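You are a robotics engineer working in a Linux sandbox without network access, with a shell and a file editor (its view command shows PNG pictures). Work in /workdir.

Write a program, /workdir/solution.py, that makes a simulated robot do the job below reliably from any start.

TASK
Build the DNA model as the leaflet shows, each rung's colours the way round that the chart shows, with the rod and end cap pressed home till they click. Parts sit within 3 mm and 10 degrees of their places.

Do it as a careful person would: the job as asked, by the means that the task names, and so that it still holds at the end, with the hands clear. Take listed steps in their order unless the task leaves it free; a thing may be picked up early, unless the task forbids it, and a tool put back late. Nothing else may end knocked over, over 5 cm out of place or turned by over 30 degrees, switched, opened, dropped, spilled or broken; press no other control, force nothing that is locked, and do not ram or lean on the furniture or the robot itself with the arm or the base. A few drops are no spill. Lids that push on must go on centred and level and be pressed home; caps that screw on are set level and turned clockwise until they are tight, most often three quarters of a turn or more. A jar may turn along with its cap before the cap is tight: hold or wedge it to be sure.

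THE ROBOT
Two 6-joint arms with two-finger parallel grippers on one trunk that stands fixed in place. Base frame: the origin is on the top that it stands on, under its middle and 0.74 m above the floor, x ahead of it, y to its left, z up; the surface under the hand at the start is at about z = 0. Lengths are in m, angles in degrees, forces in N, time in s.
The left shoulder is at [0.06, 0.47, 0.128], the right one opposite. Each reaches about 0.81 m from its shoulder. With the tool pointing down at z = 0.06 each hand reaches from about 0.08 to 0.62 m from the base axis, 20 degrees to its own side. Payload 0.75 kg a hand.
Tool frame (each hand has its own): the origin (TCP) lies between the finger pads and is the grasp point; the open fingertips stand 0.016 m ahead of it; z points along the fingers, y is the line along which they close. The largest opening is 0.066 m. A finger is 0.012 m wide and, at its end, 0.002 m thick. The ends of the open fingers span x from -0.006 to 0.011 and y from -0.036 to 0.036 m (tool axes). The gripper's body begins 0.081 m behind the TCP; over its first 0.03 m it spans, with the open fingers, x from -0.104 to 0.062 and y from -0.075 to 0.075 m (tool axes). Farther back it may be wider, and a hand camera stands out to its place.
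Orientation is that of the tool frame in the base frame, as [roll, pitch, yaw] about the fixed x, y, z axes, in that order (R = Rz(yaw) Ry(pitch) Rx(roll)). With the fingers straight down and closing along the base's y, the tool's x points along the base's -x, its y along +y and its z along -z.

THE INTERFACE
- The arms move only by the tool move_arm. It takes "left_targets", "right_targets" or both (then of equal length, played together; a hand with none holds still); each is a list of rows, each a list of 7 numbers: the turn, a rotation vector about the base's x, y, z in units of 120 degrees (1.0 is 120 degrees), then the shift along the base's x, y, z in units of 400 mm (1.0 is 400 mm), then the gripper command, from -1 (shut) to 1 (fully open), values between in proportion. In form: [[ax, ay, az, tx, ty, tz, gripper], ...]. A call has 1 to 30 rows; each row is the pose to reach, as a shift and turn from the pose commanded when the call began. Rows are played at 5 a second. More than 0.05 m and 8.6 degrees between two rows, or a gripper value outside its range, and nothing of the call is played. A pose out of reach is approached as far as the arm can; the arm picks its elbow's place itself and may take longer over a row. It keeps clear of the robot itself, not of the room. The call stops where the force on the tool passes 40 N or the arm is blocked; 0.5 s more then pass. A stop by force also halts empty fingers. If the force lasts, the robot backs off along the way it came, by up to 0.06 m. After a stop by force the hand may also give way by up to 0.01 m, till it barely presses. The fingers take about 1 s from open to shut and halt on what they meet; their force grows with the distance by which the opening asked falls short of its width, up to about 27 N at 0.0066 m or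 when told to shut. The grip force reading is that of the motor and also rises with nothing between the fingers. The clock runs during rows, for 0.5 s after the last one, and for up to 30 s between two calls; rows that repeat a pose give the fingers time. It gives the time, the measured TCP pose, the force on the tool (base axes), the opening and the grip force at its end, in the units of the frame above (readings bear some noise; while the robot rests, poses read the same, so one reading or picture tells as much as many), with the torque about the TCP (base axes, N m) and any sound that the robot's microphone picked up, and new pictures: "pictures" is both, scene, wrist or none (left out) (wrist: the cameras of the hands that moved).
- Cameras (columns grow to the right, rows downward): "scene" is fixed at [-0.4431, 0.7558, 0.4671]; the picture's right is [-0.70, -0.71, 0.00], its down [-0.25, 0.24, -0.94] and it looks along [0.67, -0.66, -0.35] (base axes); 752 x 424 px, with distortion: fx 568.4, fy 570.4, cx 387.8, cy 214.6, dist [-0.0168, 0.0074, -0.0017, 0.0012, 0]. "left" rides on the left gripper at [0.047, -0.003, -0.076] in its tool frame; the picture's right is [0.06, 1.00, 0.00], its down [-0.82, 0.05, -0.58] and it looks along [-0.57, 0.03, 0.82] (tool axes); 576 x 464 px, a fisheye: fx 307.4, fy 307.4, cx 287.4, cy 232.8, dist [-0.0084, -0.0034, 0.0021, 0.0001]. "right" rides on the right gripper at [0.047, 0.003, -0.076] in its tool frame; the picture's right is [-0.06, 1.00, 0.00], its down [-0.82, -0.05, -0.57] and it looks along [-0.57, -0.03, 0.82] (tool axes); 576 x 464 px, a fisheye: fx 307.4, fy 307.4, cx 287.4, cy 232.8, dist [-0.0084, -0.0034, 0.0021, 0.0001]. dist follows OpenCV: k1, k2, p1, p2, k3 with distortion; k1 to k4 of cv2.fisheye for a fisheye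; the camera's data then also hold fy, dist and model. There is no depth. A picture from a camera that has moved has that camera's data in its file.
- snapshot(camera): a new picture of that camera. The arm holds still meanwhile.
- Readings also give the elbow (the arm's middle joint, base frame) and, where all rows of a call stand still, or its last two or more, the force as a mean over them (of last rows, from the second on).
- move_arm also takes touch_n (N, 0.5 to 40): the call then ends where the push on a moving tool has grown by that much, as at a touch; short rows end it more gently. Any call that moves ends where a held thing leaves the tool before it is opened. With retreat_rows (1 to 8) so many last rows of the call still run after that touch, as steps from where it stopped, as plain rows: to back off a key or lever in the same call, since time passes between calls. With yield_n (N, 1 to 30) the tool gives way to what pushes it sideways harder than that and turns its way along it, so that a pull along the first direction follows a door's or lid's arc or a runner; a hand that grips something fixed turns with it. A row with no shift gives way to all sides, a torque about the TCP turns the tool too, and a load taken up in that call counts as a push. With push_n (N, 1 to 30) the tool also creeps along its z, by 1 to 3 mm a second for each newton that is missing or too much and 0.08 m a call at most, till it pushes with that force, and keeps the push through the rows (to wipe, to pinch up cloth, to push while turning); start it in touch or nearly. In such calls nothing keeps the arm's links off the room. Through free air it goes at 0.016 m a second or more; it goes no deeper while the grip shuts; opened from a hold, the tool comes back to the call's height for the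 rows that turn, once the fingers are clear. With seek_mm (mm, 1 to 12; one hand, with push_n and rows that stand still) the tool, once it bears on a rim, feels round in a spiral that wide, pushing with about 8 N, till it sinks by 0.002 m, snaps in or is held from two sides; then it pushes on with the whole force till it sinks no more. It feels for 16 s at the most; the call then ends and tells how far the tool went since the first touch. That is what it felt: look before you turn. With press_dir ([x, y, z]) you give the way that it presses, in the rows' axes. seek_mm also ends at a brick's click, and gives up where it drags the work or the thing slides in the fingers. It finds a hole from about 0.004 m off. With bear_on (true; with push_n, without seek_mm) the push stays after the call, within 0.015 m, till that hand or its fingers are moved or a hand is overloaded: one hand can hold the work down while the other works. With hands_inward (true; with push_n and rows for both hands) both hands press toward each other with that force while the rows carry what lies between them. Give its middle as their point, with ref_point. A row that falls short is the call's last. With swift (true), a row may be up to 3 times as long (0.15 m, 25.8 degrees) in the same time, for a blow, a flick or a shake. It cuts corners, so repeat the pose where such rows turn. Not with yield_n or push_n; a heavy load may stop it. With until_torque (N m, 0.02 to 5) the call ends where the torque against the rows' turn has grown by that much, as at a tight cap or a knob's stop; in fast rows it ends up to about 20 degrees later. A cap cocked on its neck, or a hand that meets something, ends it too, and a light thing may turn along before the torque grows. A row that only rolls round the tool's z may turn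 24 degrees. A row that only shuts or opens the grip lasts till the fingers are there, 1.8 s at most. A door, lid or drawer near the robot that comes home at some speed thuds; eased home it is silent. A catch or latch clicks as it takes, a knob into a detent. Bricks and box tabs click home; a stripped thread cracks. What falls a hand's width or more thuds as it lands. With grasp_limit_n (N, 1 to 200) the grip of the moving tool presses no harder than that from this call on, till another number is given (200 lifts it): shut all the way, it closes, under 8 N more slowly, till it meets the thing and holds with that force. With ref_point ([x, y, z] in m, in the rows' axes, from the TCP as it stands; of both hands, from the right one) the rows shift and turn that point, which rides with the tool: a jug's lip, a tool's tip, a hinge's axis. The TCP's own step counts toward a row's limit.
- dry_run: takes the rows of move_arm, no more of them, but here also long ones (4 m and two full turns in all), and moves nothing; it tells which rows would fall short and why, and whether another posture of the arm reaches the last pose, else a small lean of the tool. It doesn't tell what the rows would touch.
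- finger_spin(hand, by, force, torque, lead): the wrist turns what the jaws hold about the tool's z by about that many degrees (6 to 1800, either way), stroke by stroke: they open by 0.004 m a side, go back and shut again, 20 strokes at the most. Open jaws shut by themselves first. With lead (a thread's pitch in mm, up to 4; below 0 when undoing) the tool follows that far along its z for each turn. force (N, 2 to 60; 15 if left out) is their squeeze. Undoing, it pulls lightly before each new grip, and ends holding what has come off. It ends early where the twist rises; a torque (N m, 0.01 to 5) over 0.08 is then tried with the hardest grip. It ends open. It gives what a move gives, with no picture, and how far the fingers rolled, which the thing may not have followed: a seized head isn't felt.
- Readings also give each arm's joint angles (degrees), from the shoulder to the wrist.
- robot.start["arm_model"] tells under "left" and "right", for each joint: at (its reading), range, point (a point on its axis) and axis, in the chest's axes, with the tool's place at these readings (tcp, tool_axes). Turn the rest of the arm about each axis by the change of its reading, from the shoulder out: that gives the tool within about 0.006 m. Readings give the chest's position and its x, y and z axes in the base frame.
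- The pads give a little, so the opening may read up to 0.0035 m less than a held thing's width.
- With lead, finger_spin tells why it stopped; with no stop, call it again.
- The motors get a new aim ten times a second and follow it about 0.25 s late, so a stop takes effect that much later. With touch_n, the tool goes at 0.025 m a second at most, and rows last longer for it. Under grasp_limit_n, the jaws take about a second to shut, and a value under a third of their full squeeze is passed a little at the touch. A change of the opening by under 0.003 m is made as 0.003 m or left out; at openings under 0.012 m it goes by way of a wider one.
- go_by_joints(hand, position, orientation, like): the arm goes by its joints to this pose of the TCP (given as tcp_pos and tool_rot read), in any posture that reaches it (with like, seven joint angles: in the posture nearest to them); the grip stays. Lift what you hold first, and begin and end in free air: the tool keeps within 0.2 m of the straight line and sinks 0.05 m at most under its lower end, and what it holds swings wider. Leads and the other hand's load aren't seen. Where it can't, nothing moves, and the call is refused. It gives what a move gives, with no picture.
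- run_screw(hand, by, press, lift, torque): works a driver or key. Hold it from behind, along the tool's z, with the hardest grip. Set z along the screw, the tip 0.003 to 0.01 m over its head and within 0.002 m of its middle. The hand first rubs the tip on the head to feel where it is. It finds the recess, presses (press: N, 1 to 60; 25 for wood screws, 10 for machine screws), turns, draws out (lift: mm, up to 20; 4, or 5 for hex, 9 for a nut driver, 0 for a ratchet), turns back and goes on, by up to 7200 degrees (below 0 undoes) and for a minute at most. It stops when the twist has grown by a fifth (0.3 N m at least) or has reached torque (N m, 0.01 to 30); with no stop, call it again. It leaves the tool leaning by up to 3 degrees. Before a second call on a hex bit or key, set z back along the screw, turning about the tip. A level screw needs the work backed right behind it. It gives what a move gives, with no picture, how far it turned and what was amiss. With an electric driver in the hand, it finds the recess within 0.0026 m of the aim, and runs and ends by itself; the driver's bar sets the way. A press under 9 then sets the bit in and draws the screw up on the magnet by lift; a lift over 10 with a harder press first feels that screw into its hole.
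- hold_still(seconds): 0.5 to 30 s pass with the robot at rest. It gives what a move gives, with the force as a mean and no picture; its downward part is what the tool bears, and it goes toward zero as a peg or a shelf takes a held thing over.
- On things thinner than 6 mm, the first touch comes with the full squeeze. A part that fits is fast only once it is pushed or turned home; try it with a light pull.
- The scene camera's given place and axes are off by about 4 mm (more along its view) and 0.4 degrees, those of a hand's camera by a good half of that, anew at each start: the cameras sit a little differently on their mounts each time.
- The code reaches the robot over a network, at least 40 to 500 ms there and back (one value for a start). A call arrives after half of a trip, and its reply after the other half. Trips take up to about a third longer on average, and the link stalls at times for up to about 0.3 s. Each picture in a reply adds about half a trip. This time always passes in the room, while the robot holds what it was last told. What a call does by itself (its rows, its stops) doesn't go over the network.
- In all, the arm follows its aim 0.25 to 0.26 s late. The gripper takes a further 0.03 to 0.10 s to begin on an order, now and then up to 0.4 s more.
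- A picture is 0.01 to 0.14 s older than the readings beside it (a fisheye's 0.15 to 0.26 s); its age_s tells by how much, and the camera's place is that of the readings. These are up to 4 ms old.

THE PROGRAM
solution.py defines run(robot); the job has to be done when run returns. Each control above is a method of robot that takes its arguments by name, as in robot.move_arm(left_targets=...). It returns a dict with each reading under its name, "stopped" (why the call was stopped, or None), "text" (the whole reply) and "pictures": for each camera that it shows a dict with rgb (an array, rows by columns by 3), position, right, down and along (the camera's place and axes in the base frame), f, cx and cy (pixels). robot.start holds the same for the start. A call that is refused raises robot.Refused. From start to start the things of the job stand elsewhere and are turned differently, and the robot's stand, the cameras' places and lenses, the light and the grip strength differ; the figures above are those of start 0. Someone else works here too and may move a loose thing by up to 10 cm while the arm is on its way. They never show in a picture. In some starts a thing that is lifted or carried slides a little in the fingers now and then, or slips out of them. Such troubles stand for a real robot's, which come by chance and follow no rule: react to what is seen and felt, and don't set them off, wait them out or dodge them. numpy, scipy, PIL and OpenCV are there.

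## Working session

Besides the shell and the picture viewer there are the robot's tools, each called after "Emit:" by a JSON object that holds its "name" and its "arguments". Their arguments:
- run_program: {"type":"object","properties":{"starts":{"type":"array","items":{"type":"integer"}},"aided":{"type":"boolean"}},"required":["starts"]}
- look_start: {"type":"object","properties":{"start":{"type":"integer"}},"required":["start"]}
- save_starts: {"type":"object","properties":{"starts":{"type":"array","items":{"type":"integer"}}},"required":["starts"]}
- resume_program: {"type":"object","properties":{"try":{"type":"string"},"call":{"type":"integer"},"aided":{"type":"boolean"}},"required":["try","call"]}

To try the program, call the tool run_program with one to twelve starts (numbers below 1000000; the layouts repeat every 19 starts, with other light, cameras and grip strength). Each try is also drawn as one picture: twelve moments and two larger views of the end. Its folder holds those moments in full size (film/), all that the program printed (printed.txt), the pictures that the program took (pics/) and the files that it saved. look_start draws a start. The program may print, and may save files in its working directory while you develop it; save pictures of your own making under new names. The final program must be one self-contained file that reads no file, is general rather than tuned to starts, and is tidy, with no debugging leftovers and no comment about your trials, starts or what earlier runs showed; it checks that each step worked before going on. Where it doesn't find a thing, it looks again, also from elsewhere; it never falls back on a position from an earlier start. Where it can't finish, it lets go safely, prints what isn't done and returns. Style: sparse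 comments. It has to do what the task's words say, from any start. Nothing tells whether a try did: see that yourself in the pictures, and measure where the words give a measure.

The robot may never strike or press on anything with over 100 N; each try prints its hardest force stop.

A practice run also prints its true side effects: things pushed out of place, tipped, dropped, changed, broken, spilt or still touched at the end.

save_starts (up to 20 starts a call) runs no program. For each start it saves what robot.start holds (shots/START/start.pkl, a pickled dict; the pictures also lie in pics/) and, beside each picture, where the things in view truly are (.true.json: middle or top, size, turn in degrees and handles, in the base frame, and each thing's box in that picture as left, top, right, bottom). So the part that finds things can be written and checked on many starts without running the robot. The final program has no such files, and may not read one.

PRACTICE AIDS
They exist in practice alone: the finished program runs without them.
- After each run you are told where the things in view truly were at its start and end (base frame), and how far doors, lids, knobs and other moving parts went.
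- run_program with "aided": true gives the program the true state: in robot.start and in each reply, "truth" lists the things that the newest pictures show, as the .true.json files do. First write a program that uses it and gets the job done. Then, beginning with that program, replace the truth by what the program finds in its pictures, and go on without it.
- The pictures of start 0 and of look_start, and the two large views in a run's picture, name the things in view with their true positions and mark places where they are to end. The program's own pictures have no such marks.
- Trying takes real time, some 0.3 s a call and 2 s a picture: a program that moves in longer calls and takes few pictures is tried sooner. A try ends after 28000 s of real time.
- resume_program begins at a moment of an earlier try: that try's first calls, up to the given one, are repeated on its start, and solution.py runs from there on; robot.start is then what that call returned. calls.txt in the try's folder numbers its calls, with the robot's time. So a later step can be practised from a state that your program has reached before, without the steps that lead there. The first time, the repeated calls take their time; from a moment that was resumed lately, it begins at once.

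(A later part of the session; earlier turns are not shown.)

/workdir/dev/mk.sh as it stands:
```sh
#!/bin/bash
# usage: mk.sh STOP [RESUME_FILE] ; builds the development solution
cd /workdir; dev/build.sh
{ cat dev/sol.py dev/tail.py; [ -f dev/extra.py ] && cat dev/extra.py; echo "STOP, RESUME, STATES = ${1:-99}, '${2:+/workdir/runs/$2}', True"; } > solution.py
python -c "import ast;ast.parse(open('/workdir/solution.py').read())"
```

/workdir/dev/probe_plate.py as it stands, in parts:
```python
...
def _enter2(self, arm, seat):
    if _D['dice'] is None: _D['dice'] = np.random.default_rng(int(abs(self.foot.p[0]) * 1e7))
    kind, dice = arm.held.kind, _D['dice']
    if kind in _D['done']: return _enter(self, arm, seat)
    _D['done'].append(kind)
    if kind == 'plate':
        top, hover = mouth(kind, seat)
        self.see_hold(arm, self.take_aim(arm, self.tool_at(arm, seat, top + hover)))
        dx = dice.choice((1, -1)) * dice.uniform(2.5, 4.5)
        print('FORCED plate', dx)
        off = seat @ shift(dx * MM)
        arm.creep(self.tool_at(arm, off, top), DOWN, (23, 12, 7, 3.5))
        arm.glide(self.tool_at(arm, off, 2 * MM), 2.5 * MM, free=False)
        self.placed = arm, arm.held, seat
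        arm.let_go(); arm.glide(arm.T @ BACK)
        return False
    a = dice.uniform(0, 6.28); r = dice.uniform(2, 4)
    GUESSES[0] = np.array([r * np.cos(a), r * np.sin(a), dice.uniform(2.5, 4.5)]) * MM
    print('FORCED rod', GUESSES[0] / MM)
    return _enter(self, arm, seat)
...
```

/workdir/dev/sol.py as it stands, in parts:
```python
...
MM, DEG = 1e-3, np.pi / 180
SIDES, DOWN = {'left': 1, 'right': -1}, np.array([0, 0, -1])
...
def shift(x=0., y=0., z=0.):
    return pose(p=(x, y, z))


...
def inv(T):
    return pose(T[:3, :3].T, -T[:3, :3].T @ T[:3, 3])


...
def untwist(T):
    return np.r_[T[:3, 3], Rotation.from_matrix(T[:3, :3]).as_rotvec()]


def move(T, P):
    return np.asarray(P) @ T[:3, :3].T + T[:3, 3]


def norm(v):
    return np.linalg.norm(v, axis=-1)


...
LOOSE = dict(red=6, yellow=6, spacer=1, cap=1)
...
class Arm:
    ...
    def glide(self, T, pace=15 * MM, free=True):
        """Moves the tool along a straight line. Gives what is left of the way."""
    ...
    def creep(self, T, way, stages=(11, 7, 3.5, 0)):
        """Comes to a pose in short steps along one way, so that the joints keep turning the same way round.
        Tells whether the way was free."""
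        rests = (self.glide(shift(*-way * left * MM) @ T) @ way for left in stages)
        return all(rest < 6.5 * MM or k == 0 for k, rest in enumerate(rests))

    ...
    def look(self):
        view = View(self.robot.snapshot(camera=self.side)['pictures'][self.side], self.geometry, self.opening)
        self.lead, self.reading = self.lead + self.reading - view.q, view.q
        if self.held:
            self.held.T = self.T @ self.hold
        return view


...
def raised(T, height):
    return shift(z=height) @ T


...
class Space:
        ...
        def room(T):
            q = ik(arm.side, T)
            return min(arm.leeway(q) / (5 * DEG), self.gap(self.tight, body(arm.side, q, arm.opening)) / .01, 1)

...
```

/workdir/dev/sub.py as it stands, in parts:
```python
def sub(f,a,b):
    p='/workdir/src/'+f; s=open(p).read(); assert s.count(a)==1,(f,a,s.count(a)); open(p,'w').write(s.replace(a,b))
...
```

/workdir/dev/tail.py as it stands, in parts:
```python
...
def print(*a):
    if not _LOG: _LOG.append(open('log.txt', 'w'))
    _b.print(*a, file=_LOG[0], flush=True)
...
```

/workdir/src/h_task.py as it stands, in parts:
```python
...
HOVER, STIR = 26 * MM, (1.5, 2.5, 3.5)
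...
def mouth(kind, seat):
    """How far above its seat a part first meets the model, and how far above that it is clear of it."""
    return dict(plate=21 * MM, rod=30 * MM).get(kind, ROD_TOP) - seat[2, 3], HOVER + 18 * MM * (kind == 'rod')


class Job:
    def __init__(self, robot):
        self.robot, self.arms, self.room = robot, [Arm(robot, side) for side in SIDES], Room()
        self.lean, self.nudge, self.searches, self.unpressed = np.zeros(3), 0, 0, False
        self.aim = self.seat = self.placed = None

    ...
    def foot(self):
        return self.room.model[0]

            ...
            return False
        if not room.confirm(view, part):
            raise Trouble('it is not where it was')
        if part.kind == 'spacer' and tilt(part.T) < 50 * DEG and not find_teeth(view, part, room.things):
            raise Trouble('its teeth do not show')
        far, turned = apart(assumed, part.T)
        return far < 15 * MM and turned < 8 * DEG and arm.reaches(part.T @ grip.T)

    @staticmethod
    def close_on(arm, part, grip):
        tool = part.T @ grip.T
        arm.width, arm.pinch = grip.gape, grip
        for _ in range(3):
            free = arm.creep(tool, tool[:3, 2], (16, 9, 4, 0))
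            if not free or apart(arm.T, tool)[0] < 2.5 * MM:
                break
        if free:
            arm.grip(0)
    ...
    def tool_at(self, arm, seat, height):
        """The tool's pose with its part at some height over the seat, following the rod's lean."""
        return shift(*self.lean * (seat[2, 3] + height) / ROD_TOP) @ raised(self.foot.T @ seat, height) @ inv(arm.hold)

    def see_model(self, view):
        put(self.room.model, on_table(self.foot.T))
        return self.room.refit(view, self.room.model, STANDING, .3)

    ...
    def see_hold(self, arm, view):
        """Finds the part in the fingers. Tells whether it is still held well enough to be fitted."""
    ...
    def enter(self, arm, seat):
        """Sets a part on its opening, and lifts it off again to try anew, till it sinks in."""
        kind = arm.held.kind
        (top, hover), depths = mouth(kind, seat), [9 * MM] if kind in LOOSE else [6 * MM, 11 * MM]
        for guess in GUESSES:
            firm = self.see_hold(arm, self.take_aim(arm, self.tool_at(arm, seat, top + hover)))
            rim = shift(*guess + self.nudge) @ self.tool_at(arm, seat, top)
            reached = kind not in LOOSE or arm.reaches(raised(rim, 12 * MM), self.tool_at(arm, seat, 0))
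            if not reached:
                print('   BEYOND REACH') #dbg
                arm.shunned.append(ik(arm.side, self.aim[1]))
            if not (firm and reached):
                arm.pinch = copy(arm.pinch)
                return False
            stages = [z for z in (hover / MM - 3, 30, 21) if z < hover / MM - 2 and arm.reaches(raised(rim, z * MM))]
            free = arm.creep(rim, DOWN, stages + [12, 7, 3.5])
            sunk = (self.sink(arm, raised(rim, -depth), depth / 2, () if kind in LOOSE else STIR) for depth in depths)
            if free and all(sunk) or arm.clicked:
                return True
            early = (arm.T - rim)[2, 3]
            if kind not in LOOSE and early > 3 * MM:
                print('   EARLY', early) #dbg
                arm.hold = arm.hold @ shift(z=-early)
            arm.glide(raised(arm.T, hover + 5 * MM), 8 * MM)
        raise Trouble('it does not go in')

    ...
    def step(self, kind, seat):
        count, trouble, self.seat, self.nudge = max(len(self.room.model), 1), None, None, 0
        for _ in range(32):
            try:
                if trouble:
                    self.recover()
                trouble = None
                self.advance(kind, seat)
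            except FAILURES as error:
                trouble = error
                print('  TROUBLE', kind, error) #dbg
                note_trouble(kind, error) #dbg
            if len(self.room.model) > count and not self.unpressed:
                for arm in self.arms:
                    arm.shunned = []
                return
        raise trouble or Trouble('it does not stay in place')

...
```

View /workdir/runs/061_start313/ov088_v.jpg

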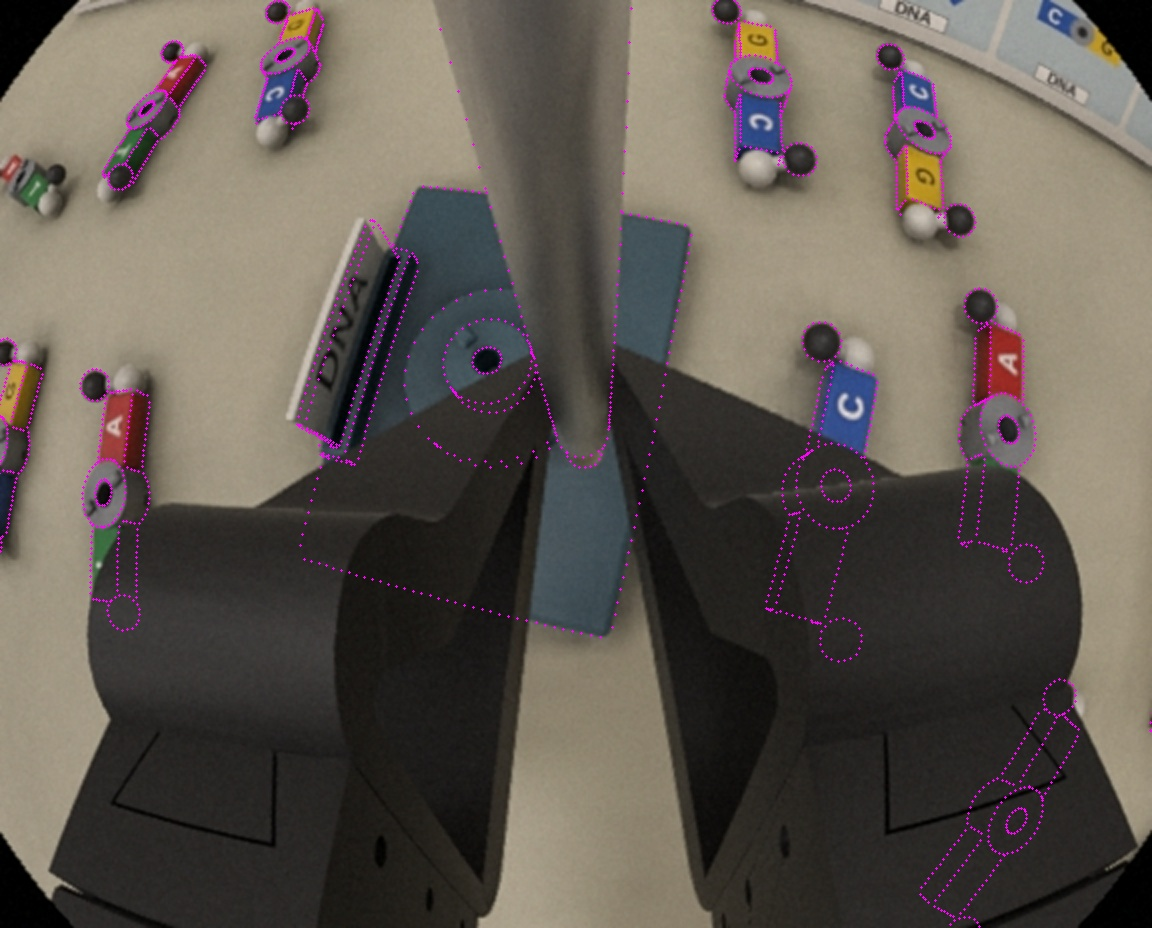

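```bash
cd /workdir/dev; cat sub.py; python3 - <<'E'
from sub import *
sub('h_task.py','''    @staticmethod
    def sink(arm''','''    def sight(self, arm, seat):
        """Looks at a held plate or rod together with the foot. Gives its place as seen from its seat."""
        view = arm.look()
        self.see_model(view)
        self.see_hold(arm, view)
        print('   SIGHT', arm.held.kind, (untwist(inv(self.foot.T @ seat) @ arm.held.T) / np.r_[[MM] * 3, [DEG] * 3]).round(1)) #dbg
        return move(inv(self.foot.T @ seat), arm.held.p)

    def plug(self, arm, seat, top):
        """Brings the plate or rod down on its opening by sight. Tells whether it is seen to have gone in."""
        for height in (7, 3.5, 2, 2):
            if norm(self.sight(arm, seat)[:2]) < .5 * MM and height == 2:
                break
            arm.glide(shift(*self.nudge) @ self.tool_at(arm, seat, top + height * MM))
        self.sight(arm, seat) #dbg
        rim = shift(*self.nudge) @ self.tool_at(arm, seat, top)
        sunk = all(self.sink(arm, raised(rim, -depth), depth / 2, STIR) for depth in (6 * MM, 11 * MM))
        place = self.sight(arm, seat)
        return arm.clicked or sunk and norm(place[:2]) < 3 * MM

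    @staticmethod
    def sink(arm''')
sub('h_task.py','''            free = arm.creep(rim, DOWN, stages + [12, 7, 3.5])
            sunk = (self.sink(arm, raised(rim, -depth), depth / 2, () if kind in LOOSE else STIR) for depth in depths)
            if free and all(sunk) or arm.clicked:
                return True
''','''            if kind in LOOSE:
                if arm.creep(rim, DOWN, stages + [12, 7, 3.5]) and self.sink(arm, raised(rim, -9 * MM), 4.5 * MM, ()):
                    return True
            elif arm.creep(rim, DOWN, stages + [12]) and self.plug(arm, seat, top):
                return True
''')
sub('h_task.py','''        (top, hover), depths = mouth(kind, seat), [9 * MM] if kind in LOOSE else [6 * MM, 11 * MM]
''','''        top, hover = mouth(kind, seat)
''')
sub('h_task.py',"self.lean, self.nudge, self.searches, self.unpressed = np.zeros(3), 0, 0, False","self.lean, self.nudge, self.searches, self.unpressed = np.zeros(3), np.zeros(3), 0, False")
sub('h_task.py',"max(len(self.room.model), 1), None, None, 0","max(len(self.room.model), 1), None, None, np.zeros(3)")
E
cd ..; dev/mk.sh 2
```

```text
def sub(f,a,b):
    p='/workdir/src/'+f; s=open(p).read(); assert s.count(a)==1,(f,a,s.count(a)); open(p,'w').write(s.replace(a,b))
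def cut(f,a,b,new):
    p='/workdir/src/'+f; s=open(p).read(); i=s.index(a); j=s.index(b,i) if b else len(s); open(p,'w').write(s[:i]+new+s[j:])
```

Emit:
{"name": "run_program", "arguments": {"starts": [313,315,350017,110,111,112,113,114,115,116,117,118], "aided": true}}

```text
start 313: the program ran to its end; ended at 241 s after 142 calls; force stops 0; side effects: none; picture: runs/062_start313/film.png
truly, at the start (base frame, m): model foot middle [0.281, -0.059, 0.017], turned -178.0 degrees; black spacer middle [0.13, 0.304, 0.01], turned 64.0 degrees; red and green rung middle [0.313, -0.246, 0.012], turned 0.0 degrees; red and green rung middle [0.349, 0.297, 0.012], turned 72.0 degrees; yellow and blue rung middle [0.195, 0.19, 0.012], turned 6.0 degrees; yellow and blue rung middle [0.426, 0.106, 0.012], turned 20.0 degrees; yellow and blue rung middle [0.452, -0.423, 0.012], turned -13.0 degrees; red and green rung middle [0.198, 0.09, 0.012], turned 17.0 degrees; yellow and blue rung middle [0.447, -0.204, 0.012], turned -180.0 degrees; red and green rung middle [0.32, 0.436, 0.012], turned -148.0 degrees; red and green rung middle [0.393, 0.191, 0.012], turned 0.0 degrees; yellow and blue rung middle [0.274, -0.177, 0.012], turned 177.0 degrees; yellow and blue rung middle [0.446, -0.126, 0.012], turned 7.0 degrees; red and green rung middle [0.169, -0.29, 0.012], turned -22.0 degrees; name plate middle [0.258, -0.413, 0.043], turned 2.0 degrees; centre rod middle [0.331, -0.411, 0.13], turned -88.0 degrees
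truly, at the end (base frame, m): model foot middle [0.281, -0.059, 0.017], turned -178.0 degrees; black spacer middle [0.13, 0.304, 0.01], turned 64.0 degrees; red and green rung middle [0.313, -0.246, 0.012], turned 0.0 degrees; red and green rung middle [0.349, 0.297, 0.012], turned 72.0 degrees; yellow and blue rung middle [0.195, 0.19, 0.012], turned 6.0 degrees; yellow and blue rung middle [0.426, 0.106, 0.012], turned 20.0 degrees; yellow and blue rung middle [0.452, -0.423, 0.012], turned -13.0 degrees; red and green rung middle [0.198, 0.09, 0.012], turned 17.0 degrees; yellow and blue rung middle [0.447, -0.204, 0.012], turned -180.0 degrees; red and green rung middle [0.32, 0.436, 0.012], turned -148.0 degrees; red and green rung middle [0.393, 0.191, 0.012], turned 0.0 degrees; yellow and blue rung middle [0.274, -0.177, 0.012], turned 177.0 degrees; yellow and blue rung middle [0.446, -0.126, 0.012], turned 7.0 degrees; red and green rung middle [0.169, -0.29, 0.012], turned -22.0 degrees; name plate middle [0.28, -0.013, 0.028], turned 2.0 degrees; centre rod middle [0.281, -0.059, 0.134], turned -28.0 degrees
2 steps;

start 315: the program ran to its end; ended at 191 s after 117 calls; force stops 0; side effects: none; picture: runs/062_start315/film.png
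truly, at the start (base frame, m): model foot middle [0.44, -0.051, 0.017], turned -84.0 degrees; black spacer middle [0.255, 0.352, 0.01], turned -116.0 degrees; red and green rung middle [0.244, -0.268, 0.012], turned -163.0 degrees; red and green rung middle [0.143, 0.295, 0.012], turned 118.0 degrees; yellow and blue rung middle [0.222, -0.04, 0.012], turned 27.0 degrees; yellow and blue rung middle [0.448, 0.11, 0.012], turned -8.0 degrees; yellow and blue rung middle [0.431, -0.32, 0.012], turned 5.0 degrees; red and green rung middle [0.227, 0.086, 0.012], turned -105.0 degrees; yellow and blue rung middle [0.416, -0.182, 0.012], turned 179.0 degrees; red and green rung middle [0.434, 0.432, 0.012], turned -65.0 degrees; red and green rung middle [0.302, 0.237, 0.012], turned -22.0 degrees; yellow and blue rung middle [0.278, -0.174, 0.012], turned 14.0 degrees; yellow and blue rung middle [0.429, -0.247, 0.012], turned -1.0 degrees; red and green rung middle [0.274, -0.422, 0.012], turned -77.0 degrees; name plate middle [0.386, -0.43, 0.043], turned 15.0 degrees; centre rod middle [0.456, -0.411, 0.13], turned -75.0 degrees
truly, at the end (base frame, m): model foot middle [0.44, -0.051, 0.017], turned -84.0 degrees; black spacer middle [0.255, 0.352, 0.01], turned -116.0 degrees; red and green rung middle [0.244, -0.268, 0.012], turned -163.0 degrees; red and green rung middle [0.143, 0.295, 0.012], turned 118.0 degrees; yellow and blue rung middle [0.222, -0.04, 0.012], turned 27.0 degrees; yellow and blue rung middle [0.448, 0.11, 0.012], turned -8.0 degrees; yellow and blue rung middle [0.431, -0.32, 0.012], turned 5.0 degrees; red and green rung middle [0.227, 0.086, 0.012], turned -105.0 degrees; yellow and blue rung middle [0.416, -0.182, 0.012], turned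 179.0 degrees; red and green rung middle [0.434, 0.432, 0.012], turned -65.0 degrees; red and green rung middle [0.302, 0.237, 0.012], turned -22.0 degrees; yellow and blue rung middle [0.278, -0.174, 0.012], turned 14.0 degrees; yellow and blue rung middle [0.429, -0.247, 0.012], turned -1.0 degrees; red and green rung middle [0.274, -0.422, 0.012], turned -77.0 degrees; name plate middle [0.394, -0.055, 0.028], turned 96.0 degrees; centre rod middle [0.44, -0.051, 0.134], turned -9.0 degrees
2 steps;

start 350017: the program ran to its end; ended at 652 s after 284 calls; force stops 0; side effects: none; picture: runs/062_start350017/film.png
truly, at the start (base frame, m): model foot middle [0.256, -0.023, 0.017], turned 107.0 degrees; black spacer middle [0.367, 0.467, 0.01], turned -45.0 degrees; red and green rung middle [0.271, -0.254, 0.012], turned -172.0 degrees; red and green rung middle [0.145, 0.168, 0.012], turned 173.0 degrees; yellow and blue rung middle [0.292, 0.202, 0.012], turned -25.0 degrees; yellow and blue rung middle [0.377, 0.365, 0.012], turned 175.0 degrees; yellow and blue rung middle [0.427, -0.306, 0.012], turned -127.0 degrees; red and green rung middle [0.279, 0.115, 0.012], turned 3.0 degrees; yellow and blue rung middle [0.42, -0.193, 0.012], turned 177.0 degrees; red and green rung middle [0.202, 0.4, 0.012], turned -145.0 degrees; red and green rung middle [0.421, 0.15, 0.012], turned 112.0 degrees; yellow and blue rung middle [0.278, -0.154, 0.012], turned 179.0 degrees; yellow and blue rung middle [0.42, -0.114, 0.012], turned -166.0 degrees; red and green rung middle [0.282, -0.35, 0.012], turned 8.0 degrees; name plate middle [0.265, -0.451, 0.043], turned -25.0 degrees; centre rod middle [0.331, -0.482, 0.13], turned -115.0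 degrees
truly, at the end (base frame, m): model foot middle [0.256, -0.023, 0.017], turned 107.0 degrees; black spacer middle [0.367, 0.467, 0.01], turned -45.0 degrees; red and green rung middle [0.271, -0.254, 0.012], turned -172.0 degrees; red and green rung middle [0.145, 0.168, 0.012], turned 173.0 degrees; yellow and blue rung middle [0.292, 0.202, 0.012], turned -25.0 degrees; yellow and blue rung middle [0.377, 0.365, 0.012], turned 175.0 degrees; yellow and blue rung middle [0.427, -0.306, 0.012], turned -127.0 degrees; red and green rung middle [0.279, 0.115, 0.012], turned 3.0 degrees; yellow and blue rung middle [0.42, -0.193, 0.012], turned 177.0 degrees; red and green rung middle [0.202, 0.4, 0.012], turned -145.0 degrees; red and green rung middle [0.421, 0.15, 0.012], turned 112.0 degrees; yellow and blue rung middle [0.278, -0.154, 0.012], turned 179.0 degrees; yellow and blue rung middle [0.42, -0.114, 0.012], turned -166.0 degrees; red and green rung middle [0.282, -0.35, 0.012], turned 8.0 degrees; name plate middle [0.334, -0.003, 0.002], turned -73.0 degrees; centre rod middle [0.33, -0.482, 0.13], turned -115.0 degrees
0 steps; ['230:plate:it is not on the model', '257:plate:it is not in sight', '284:plate:it is not in sight']

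start 110: the program ran to its end; ended at 205 s after 123 calls; force stops 0; side effects: none; picture: runs/062_start110/film.png
truly, at the start (base frame, m): model foot middle [0.173, 0.015, 0.017], turned -111.0 degrees; black spacer middle [0.131, 0.354, 0.01], turned 152.0 degrees; red and green rung middle [0.04, -0.18, 0.012], turned 160.0 degrees; red and green rung middle [0.426, 0.403, 0.012], turned -74.0 degrees; yellow and blue rung middle [0.347, 0.019, 0.012], turned -162.0 degrees; yellow and blue rung middle [0.274, 0.198, 0.012], turned -67.0 degrees; yellow and blue rung middle [0.399, -0.293, 0.012], turned -7.0 degrees; red and green rung middle [0.394, 0.265, 0.012], turned 157.0 degrees; yellow and blue rung middle [0.382, -0.107, 0.012], turned 17.0 degrees; red and green rung middle [0.04, 0.234, 0.012], turned -142.0 degrees; red and green rung middle [0.251, 0.495, 0.012], turned 1.0 degrees; yellow and blue rung middle [0.242, -0.161, 0.012], turned -162.0 degrees; yellow and blue rung middle [0.392, -0.215, 0.012], turned -2.0 degrees; red and green rung middle [0.175, -0.344, 0.012], turned -92.0 degrees; name plate middle [0.322, -0.385, 0.043], turned -7.0 degrees; centre rod middle [0.394, -0.394, 0.13], turned -97.0 degrees
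truly, at the end (base frame, m): model foot middle [0.173, 0.015, 0.017], turned -111.0 degrees; black spacer middle [0.131, 0.354, 0.01], turned 152.0 degrees; red and green rung middle [0.04, -0.18, 0.012], turned 160.0 degrees; red and green rung middle [0.426, 0.403, 0.012], turned -74.0 degrees; yellow and blue rung middle [0.347, 0.019, 0.012], turned -162.0 degrees; yellow and blue rung middle [0.274, 0.198, 0.012], turned -67.0 degrees; yellow and blue rung middle [0.399, -0.293, 0.012], turned -7.0 degrees; red and green rung middle [0.394, 0.265, 0.012], turned 157.0 degrees; yellow and blue rung middle [0.382, -0.107, 0.012], turned 17.0 degrees; red and green rung middle [0.04, 0.234, 0.012], turned -142.0 degrees; red and green rung middle [0.251, 0.495, 0.012], turned 1.0 degrees; yellow and blue rung middle [0.242, -0.161, 0.012], turned -162.0 degrees; yellow and blue rung middle [0.392, -0.215, 0.012], turned -2.0 degrees; red and green rung middle [0.175, -0.344, 0.012], turned -92.0 degrees; name plate middle [0.129, 0.031, 0.028], turned -111.0 degrees; centre rod middle [0.173, 0.015, 0.134], turned -81.0 degrees
2 steps;

start 111: the program ran to its end; ended at 284 s after 145 calls; force stops 0; side effects: none; picture: runs/062_start111/film.png
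truly, at the start (base frame, m): model foot middle [0.195, 0.036, 0.017], turned -88.0 degrees; black spacer middle [0.167, 0.207, 0.01], turned -168.0 degrees; red and green rung middle [0.256, -0.496, 0.012], turned 149.0 degrees; red and green rung middle [0.398, 0.356, 0.012], turned 29.0 degrees; yellow and blue rung middle [0.265, 0.494, 0.012], turned -180.0 degrees; yellow and blue rung middle [0.374, 0.154, 0.012], turned 152.0 degrees; yellow and blue rung middle [0.392, -0.253, 0.012], turned 25.0 degrees; red and green rung middle [0.045, 0.262, 0.012], turned 0.0 degrees; yellow and blue rung middle [0.41, 0.016, 0.012], turned -73.0 degrees; red and green rung middle [0.407, 0.461, 0.012], turned -20.0 degrees; red and green rung middle [0.404, 0.248, 0.012], turned 0.0 degrees; yellow and blue rung middle [0.221, -0.114, 0.012], turned -158.0 degrees; yellow and blue rung middle [0.359, -0.121, 0.012], turned -46.0 degrees; red and green rung middle [0.245, -0.258, 0.012], turned -145.0 degrees; name plate middle [0.301, -0.358, 0.043], turned 0.0 degrees; centre rod middle [0.374, -0.358, 0.13], turned -90.0 degrees
truly, at the end (base frame, m): model foot middle [0.195, 0.036, 0.017], turned -88.0 degrees; black spacer middle [0.167, 0.207, 0.01], turned -168.0 degrees; red and green rung middle [0.256, -0.496, 0.012], turned 149.0 degrees; red and green rung middle [0.398, 0.356, 0.012], turned 29.0 degrees; yellow and blue rung middle [0.265, 0.494, 0.012], turned -180.0 degrees; yellow and blue rung middle [0.374, 0.154, 0.012], turned 152.0 degrees; yellow and blue rung middle [0.392, -0.253, 0.012], turned 25.0 degrees; red and green rung middle [0.045, 0.262, 0.012], turned 0.0 degrees; yellow and blue rung middle [0.41, 0.016, 0.012], turned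 -73.0 degrees; red and green rung middle [0.407, 0.461, 0.012], turned -20.0 degrees; red and green rung middle [0.404, 0.248, 0.012], turned 0.0 degrees; yellow and blue rung middle [0.221, -0.114, 0.012], turned -158.0 degrees; yellow and blue rung middle [0.359, -0.121, 0.012], turned -46.0 degrees; red and green rung middle [0.245, -0.258, 0.012], turned -145.0 degrees; name plate middle [0.147, 0.034, 0.028], turned -88.0 degrees; centre rod middle [0.195, 0.036, 0.134], turned -10.0 degrees
2 steps;

start 112: the program ran to its end; ended at 1763 s after 879 calls; force stops 0; side effects: none; picture: runs/062_start112/film.png
truly, at the start (base frame, m): model foot middle [0.192, -0.039, 0.017], turned 72.0 degrees; black spacer middle [0.242, 0.221, 0.01], turned -119.0 degrees; red and green rung middle [0.277, -0.244, 0.012], turned 167.0 degrees; red and green rung middle [0.419, 0.299, 0.012], turned 67.0 degrees; yellow and blue rung middle [0.325, -0.017, 0.012], turned -85.0 degrees; yellow and blue rung middle [0.371, 0.433, 0.012], turned 147.0 degrees; yellow and blue rung middle [0.426, -0.376, 0.012], turned -5.0 degrees; red and green rung middle [0.294, 0.109, 0.012], turned 172.0 degrees; yellow and blue rung middle [0.421, -0.139, 0.012], turned -180.0 degrees; red and green rung middle [0.153, 0.127, 0.012], turned 144.0 degrees; red and green rung middle [0.438, 0.17, 0.012], turned 24.0 degrees; yellow and blue rung middle [0.441, -0.026, 0.012], turned -112.0 degrees; yellow and blue rung middle [0.428, -0.28, 0.012], turned -2.0 degrees; red and green rung middle [0.287, -0.357, 0.012], turned -26.0 degrees; name plate middle [0.258, -0.467, 0.043], turned 5.0 degrees; centre rod middle [0.33, -0.461, 0.13], turned -85.0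 degrees
truly, at the end (base frame, m): model foot middle [0.193, -0.038, 0.017], turned 73.0 degrees; black spacer middle [0.242, 0.221, 0.01], turned -119.0 degrees; red and green rung middle [0.277, -0.244, 0.012], turned 167.0 degrees; red and green rung middle [0.419, 0.299, 0.012], turned 67.0 degrees; yellow and blue rung middle [0.325, -0.017, 0.012], turned -85.0 degrees; yellow and blue rung middle [0.371, 0.433, 0.012], turned 147.0 degrees; yellow and blue rung middle [0.426, -0.376, 0.012], turned -5.0 degrees; red and green rung middle [0.294, 0.109, 0.012], turned 172.0 degrees; yellow and blue rung middle [0.421, -0.139, 0.012], turned -180.0 degrees; red and green rung middle [0.153, 0.127, 0.012], turned 144.0 degrees; red and green rung middle [0.438, 0.17, 0.012], turned 24.0 degrees; yellow and blue rung middle [0.441, -0.026, 0.012], turned -112.0 degrees; yellow and blue rung middle [0.428, -0.28, 0.012], turned -2.0 degrees; red and green rung middle [0.287, -0.357, 0.012], turned -26.0 degrees; name plate middle [0.238, -0.048, 0.033], turned 73.0 degrees; centre rod middle [0.193, -0.038, 0.134], turned -2.0 degrees
2 steps; ['400:plate:it does not go in']

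start 113: the program ran to its end; ended at 183 s after 115 calls; force stops 0; side effects: none; picture: runs/062_start113/film.png
truly, at the start (base frame, m): model foot middle [0.256, -0.023, 0.017], turned 107.0 degrees; black spacer middle [0.367, 0.467, 0.01], turned -45.0 degrees; red and green rung middle [0.271, -0.254, 0.012], turned -172.0 degrees; red and green rung middle [0.145, 0.168, 0.012], turned 173.0 degrees; yellow and blue rung middle [0.292, 0.202, 0.012], turned -25.0 degrees; yellow and blue rung middle [0.377, 0.365, 0.012], turned 175.0 degrees; yellow and blue rung middle [0.427, -0.306, 0.012], turned -127.0 degrees; red and green rung middle [0.279, 0.115, 0.012], turned 3.0 degrees; yellow and blue rung middle [0.42, -0.193, 0.012], turned 177.0 degrees; red and green rung middle [0.202, 0.4, 0.012], turned -145.0 degrees; red and green rung middle [0.421, 0.15, 0.012], turned 112.0 degrees; yellow and blue rung middle [0.278, -0.154, 0.012], turned 179.0 degrees; yellow and blue rung middle [0.42, -0.114, 0.012], turned -166.0 degrees; red and green rung middle [0.282, -0.35, 0.012], turned 8.0 degrees; name plate middle [0.265, -0.451, 0.043], turned -25.0 degrees; centre rod middle [0.331, -0.482, 0.13], turned -115.0 degrees
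truly, at the end (base frame, m): model foot middle [0.256, -0.023, 0.017], turned 107.0 degrees; black spacer middle [0.367, 0.467, 0.01], turned -45.0 degrees; red and green rung middle [0.271, -0.254, 0.012], turned -172.0 degrees; red and green rung middle [0.145, 0.168, 0.012], turned 173.0 degrees; yellow and blue rung middle [0.292, 0.202, 0.012], turned -25.0 degrees; yellow and blue rung middle [0.377, 0.365, 0.012], turned 175.0 degrees; yellow and blue rung middle [0.427, -0.306, 0.012], turned -127.0 degrees; red and green rung middle [0.279, 0.115, 0.012], turned 3.0 degrees; yellow and blue rung middle [0.42, -0.193, 0.012], turned 177.0 degrees; red and green rung middle [0.202, 0.4, 0.012], turned -145.0 degrees; red and green rung middle [0.421, 0.15, 0.012], turned 112.0 degrees; yellow and blue rung middle [0.278, -0.154, 0.012], turned 179.0 degrees; yellow and blue rung middle [0.42, -0.114, 0.012], turned -166.0 degrees; red and green rung middle [0.282, -0.35, 0.012], turned 8.0 degrees; name plate middle [0.3, -0.011, 0.028], turned -73.0 degrees; centre rod middle [0.256, -0.023, 0.134], turned -28.0 degrees
2 steps;

start 114: the program ran to its end; ended at 199 s after 120 calls; force stops 0; side effects: none; picture: runs/062_start114/film.png
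truly, at the start (base frame, m): model foot middle [0.131, -0.013, 0.017], turned 101.0 degrees; black spacer middle [0.362, 0.131, 0.01], turned -149.0 degrees; red and green rung middle [0.141, -0.232, 0.012], turned -167.0 degrees; red and green rung middle [0.349, 0.361, 0.012], turned -85.0 degrees; yellow and blue rung middle [0.152, 0.183, 0.012], turned 5.0 degrees; yellow and blue rung middle [0.317, 0.044, 0.012], turned -9.0 degrees; yellow and blue rung middle [0.34, -0.511, 0.012], turned -34.0 degrees; red and green rung middle [0.179, 0.115, 0.012], turned 3.0 degrees; yellow and blue rung middle [0.303, -0.082, 0.012], turned -58.0 degrees; red and green rung middle [0.202, 0.267, 0.012], turned -1.0 degrees; red and green rung middle [0.324, 0.19, 0.012], turned 0.0 degrees; yellow and blue rung middle [0.116, -0.151, 0.012], turned -2.0 degrees; yellow and blue rung middle [0.314, -0.206, 0.012], turned 166.0 degrees; red and green rung middle [0.029, -0.345, 0.012], turned 2.0 degrees; name plate middle [0.238, -0.363, 0.043], turned -13.0 degrees; centre rod middle [0.309, -0.38, 0.13], turned -103.0 degrees
truly, at the end (base frame, m): model foot middle [0.131, -0.013, 0.017], turned 101.0 degrees; black spacer middle [0.362, 0.131, 0.01], turned -149.0 degrees; red and green rung middle [0.141, -0.232, 0.012], turned -167.0 degrees; red and green rung middle [0.349, 0.361, 0.012], turned -85.0 degrees; yellow and blue rung middle [0.152, 0.183, 0.012], turned 5.0 degrees; yellow and blue rung middle [0.317, 0.044, 0.012], turned -9.0 degrees; yellow and blue rung middle [0.34, -0.511, 0.012], turned -34.0 degrees; red and green rung middle [0.179, 0.115, 0.012], turned 3.0 degrees; yellow and blue rung middle [0.303, -0.082, 0.012], turned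 -58.0 degrees; red and green rung middle [0.202, 0.267, 0.012], turned -1.0 degrees; red and green rung middle [0.324, 0.19, 0.012], turned 0.0 degrees; yellow and blue rung middle [0.116, -0.151, 0.012], turned -2.0 degrees; yellow and blue rung middle [0.314, -0.206, 0.012], turned 166.0 degrees; red and green rung middle [0.029, -0.345, 0.012], turned 2.0 degrees; name plate middle [0.176, -0.003, 0.028], turned -79.0 degrees; centre rod middle [0.131, -0.013, 0.134], turned -79.0 degrees
2 steps;

start 115: the program ran to its end; ended at 264 s after 148 calls; force stops 0; side effects: none; picture: runs/062_start115/film.png
truly, at the start (base frame, m): model foot middle [0.267, -0.002, 0.017], turned -83.0 degrees; black spacer middle [0.403, 0.501, 0.01], turned -86.0 degrees; red and green rung middle [0.24, -0.223, 0.012], turned -169.0 degrees; red and green rung middle [0.138, 0.358, 0.012], turned 5.0 degrees; yellow and blue rung middle [0.281, 0.235, 0.012], turned -6.0 degrees; yellow and blue rung middle [0.424, 0.078, 0.012], turned -80.0 degrees; yellow and blue rung middle [0.383, -0.313, 0.012], turned 1.0 degrees; red and green rung middle [0.273, 0.13, 0.012], turned -4.0 degrees; yellow and blue rung middle [0.385, -0.06, 0.012], turned 89.0 degrees; red and green rung middle [0.297, 0.343, 0.012], turned 21.0 degrees; red and green rung middle [0.423, 0.234, 0.012], turned -18.0 degrees; yellow and blue rung middle [0.276, -0.141, 0.012], turned 171.0 degrees; yellow and blue rung middle [0.433, -0.191, 0.012], turned -10.0 degrees; red and green rung middle [0.177, -0.377, 0.012], turned 81.0 degrees; name plate middle [0.378, -0.4, 0.043], turned -1.0 degrees; centre rod middle [0.451, -0.401, 0.13], turned -91.0 degrees
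truly, at the end (base frame, m): model foot middle [0.267, -0.002, 0.017], turned -83.0 degrees; black spacer middle [0.403, 0.501, 0.01], turned -86.0 degrees; red and green rung middle [0.24, -0.223, 0.012], turned -169.0 degrees; red and green rung middle [0.138, 0.358, 0.012], turned 5.0 degrees; yellow and blue rung middle [0.281, 0.235, 0.012], turned -6.0 degrees; yellow and blue rung middle [0.424, 0.078, 0.012], turned -80.0 degrees; yellow and blue rung middle [0.383, -0.313, 0.012], turned 1.0 degrees; red and green rung middle [0.273, 0.13, 0.012], turned -4.0 degrees; yellow and blue rung middle [0.385, -0.06, 0.012], turned 89.0 degrees; red and green rung middle [0.297, 0.343, 0.012], turned 21.0 degrees; red and green rung middle [0.423, 0.234, 0.012], turned -18.0 degrees; yellow and blue rung middle [0.276, -0.141, 0.012], turned 171.0 degrees; yellow and blue rung middle [0.433, -0.191, 0.012], turned -10.0 degrees; red and green rung middle [0.177, -0.377, 0.012], turned 81.0 degrees; name plate middle [0.221, -0.008, 0.028], turned 98.0 degrees; centre rod middle [0.267, -0.002, 0.134], turned -23.0 degrees
2 steps;

start 116: the program ran to its end; ended at 337 s after 230 calls; force stops 0; side effects: none; picture: runs/062_start116/film.png
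truly, at the start (base frame, m): model foot middle [0.239, -0.009, 0.017], turned -96.0 degrees; black spacer middle [0.41, 0.391, 0.01], turned 177.0 degrees; red and green rung middle [0.214, -0.255, 0.012], turned 176.0 degrees; red and green rung middle [0.411, 0.303, 0.012], turned -8.0 degrees; yellow and blue rung middle [0.219, 0.194, 0.012], turned 179.0 degrees; yellow and blue rung middle [0.44, 0.084, 0.012], turned 177.0 degrees; yellow and blue rung middle [0.395, -0.309, 0.012], turned 12.0 degrees; red and green rung middle [0.234, 0.119, 0.012], turned -10.0 degrees; yellow and blue rung middle [0.428, 0.015, 0.012], turned -2.0 degrees; red and green rung middle [0.138, 0.313, 0.012], turned -64.0 degrees; red and green rung middle [0.431, 0.228, 0.012], turned -7.0 degrees; yellow and blue rung middle [0.227, -0.155, 0.012], turned 151.0 degrees; yellow and blue rung middle [0.398, -0.199, 0.012], turned -1.0 degrees; red and green rung middle [0.212, -0.38, 0.012], turned 142.0 degrees; name plate middle [0.351, -0.408, 0.043], turned -11.0 degrees; centre rod middle [0.423, -0.421, 0.13], turned -101.0 degrees
truly, at the end (base frame, m): model foot middle [0.239, -0.009, 0.017], turned -96.0 degrees; black spacer middle [0.41, 0.391, 0.01], turned 177.0 degrees; red and green rung middle [0.214, -0.255, 0.012], turned 176.0 degrees; red and green rung middle [0.411, 0.303, 0.012], turned -8.0 degrees; yellow and blue rung middle [0.219, 0.194, 0.012], turned 179.0 degrees; yellow and blue rung middle [0.44, 0.084, 0.012], turned 177.0 degrees; yellow and blue rung middle [0.395, -0.309, 0.012], turned 12.0 degrees; red and green rung middle [0.234, 0.119, 0.012], turned -10.0 degrees; yellow and blue rung middle [0.428, 0.015, 0.012], turned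 -2.0 degrees; red and green rung middle [0.138, 0.313, 0.012], turned -64.0 degrees; red and green rung middle [0.431, 0.228, 0.012], turned -7.0 degrees; yellow and blue rung middle [0.227, -0.155, 0.012], turned 151.0 degrees; yellow and blue rung middle [0.398, -0.199, 0.012], turned -1.0 degrees; red and green rung middle [0.212, -0.38, 0.012], turned 142.0 degrees; name plate middle [0.193, -0.005, 0.028], turned 85.0 degrees; centre rod middle [0.239, -0.009, 0.134], turned -17.0 degrees
2 steps;

start 117: the program ran to its end; ended at 211 s after 120 calls; force stops 0; side effects: none; picture: runs/062_start117/film.png
truly, at the start (base frame, m): model foot middle [0.234, -0.009, 0.017], turned -19.0 degrees; black spacer middle [0.12, 0.298, 0.01], turned -66.0 degrees; red and green rung middle [0.144, -0.169, 0.012], turned -41.0 degrees; red and green rung middle [0.38, 0.407, 0.012], turned 121.0 degrees; yellow and blue rung middle [0.283, 0.137, 0.012], turned 8.0 degrees; yellow and blue rung middle [0.437, 0.091, 0.012], turned 170.0 degrees; yellow and blue rung middle [0.443, -0.264, 0.012], turned 10.0 degrees; red and green rung middle [0.418, 0.207, 0.012], turned 77.0 degrees; yellow and blue rung middle [0.397, -0.044, 0.012], turned -127.0 degrees; red and green rung middle [0.217, 0.438, 0.012], turned -161.0 degrees; red and green rung middle [0.142, 0.174, 0.012], turned -119.0 degrees; yellow and blue rung middle [0.395, -0.149, 0.012], turned 0.0 degrees; yellow and blue rung middle [0.442, -0.529, 0.012], turned 9.0 degrees; red and green rung middle [0.256, -0.416, 0.012], turned 95.0 degrees; name plate middle [0.406, -0.406, 0.043], turned 5.0 degrees; centre rod middle [0.479, -0.4, 0.13], turned -85.0 degrees
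truly, at the end (base frame, m): model foot middle [0.234, -0.009, 0.017], turned -19.0 degrees; black spacer middle [0.12, 0.298, 0.01], turned -66.0 degrees; red and green rung middle [0.144, -0.169, 0.012], turned -41.0 degrees; red and green rung middle [0.38, 0.407, 0.012], turned 121.0 degrees; yellow and blue rung middle [0.283, 0.137, 0.012], turned 8.0 degrees; yellow and blue rung middle [0.437, 0.091, 0.012], turned 170.0 degrees; yellow and blue rung middle [0.443, -0.264, 0.012], turned 10.0 degrees; red and green rung middle [0.418, 0.207, 0.012], turned 77.0 degrees; yellow and blue rung middle [0.397, -0.044, 0.012], turned -127.0 degrees; red and green rung middle [0.217, 0.438, 0.012], turned -161.0 degrees; red and green rung middle [0.142, 0.174, 0.012], turned -119.0 degrees; yellow and blue rung middle [0.395, -0.149, 0.012], turned 0.0 degrees; yellow and blue rung middle [0.442, -0.529, 0.012], turned 9.0 degrees; red and green rung middle [0.256, -0.416, 0.012], turned 95.0 degrees; name plate middle [0.218, -0.052, 0.028], turned -19.0 degrees; centre rod middle [0.234, -0.009, 0.134], turned -3.0 degrees
2 steps;

start 118: the program ran to its end; ended at 1917 s after 1024 calls; force stops 0; side effects: dna plate is still touched; picture: runs/062_start118/film.png
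truly, at the start (base frame, m): model foot middle [0.421, 0.037, 0.017], turned -100.0 degrees; black spacer middle [0.203, 0.395, 0.01], turned -20.0 degrees; red and green rung middle [0.288, -0.196, 0.012], turned -85.0 degrees; red and green rung middle [0.388, 0.305, 0.012], turned -4.0 degrees; yellow and blue rung middle [0.421, 0.495, 0.012], turned -170.0 degrees; yellow and blue rung middle [0.432, 0.169, 0.012], turned -173.0 degrees; yellow and blue rung middle [0.323, -0.468, 0.012], turned 38.0 degrees; red and green rung middle [0.395, 0.39, 0.012], turned -159.0 degrees; yellow and blue rung middle [0.436, -0.116, 0.012], turned 179.0 degrees; red and green rung middle [0.147, 0.286, 0.012], turned 111.0 degrees; red and green rung middle [0.424, 0.24, 0.012], turned 0.0 degrees; yellow and blue rung middle [0.221, 0.016, 0.012], turned -118.0 degrees; yellow and blue rung middle [0.464, -0.206, 0.012], turned -4.0 degrees; red and green rung middle [0.2, -0.327, 0.012], turned -77.0 degrees; name plate middle [0.387, -0.342, 0.043], turned 34.0 degrees; centre rod middle [0.447, -0.301, 0.13], turned -56.0 degrees
truly, at the end (base frame, m): model foot middle [0.422, 0.038, 0.017], turned -100.0 degrees; black spacer middle [0.203, 0.395, 0.01], turned -20.0 degrees; red and green rung middle [0.288, -0.196, 0.012], turned -85.0 degrees; red and green rung middle [0.388, 0.305, 0.012], turned -4.0 degrees; yellow and blue rung middle [0.421, 0.495, 0.012], turned -170.0 degrees; yellow and blue rung middle [0.432, 0.169, 0.012], turned -173.0 degrees; yellow and blue rung middle [0.323, -0.468, 0.012], turned 38.0 degrees; red and green rung middle [0.395, 0.39, 0.012], turned -159.0 degrees; yellow and blue rung middle [0.436, -0.116, 0.012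], turned 179.0 degrees; red and green rung middle [0.147, 0.286, 0.012], turned 111.0 degrees; red and green rung middle [0.424, 0.24, 0.012], turned 0.0 degrees; yellow and blue rung middle [0.221, 0.016, 0.012], turned -118.0 degrees; yellow and blue rung middle [0.464, -0.206, 0.012], turned -4.0 degrees; red and green rung middle [0.2, -0.327, 0.012], turned -77.0 degrees; name plate middle [0.376, 0.047, 0.058], turned 80.0 degrees; centre rod middle [0.447, -0.301, 0.13], turned -56.0 degrees
0 steps; ['380:plate:it does not go in', '710:plate:it does not go in', '1024:plate:it does not go in']
```

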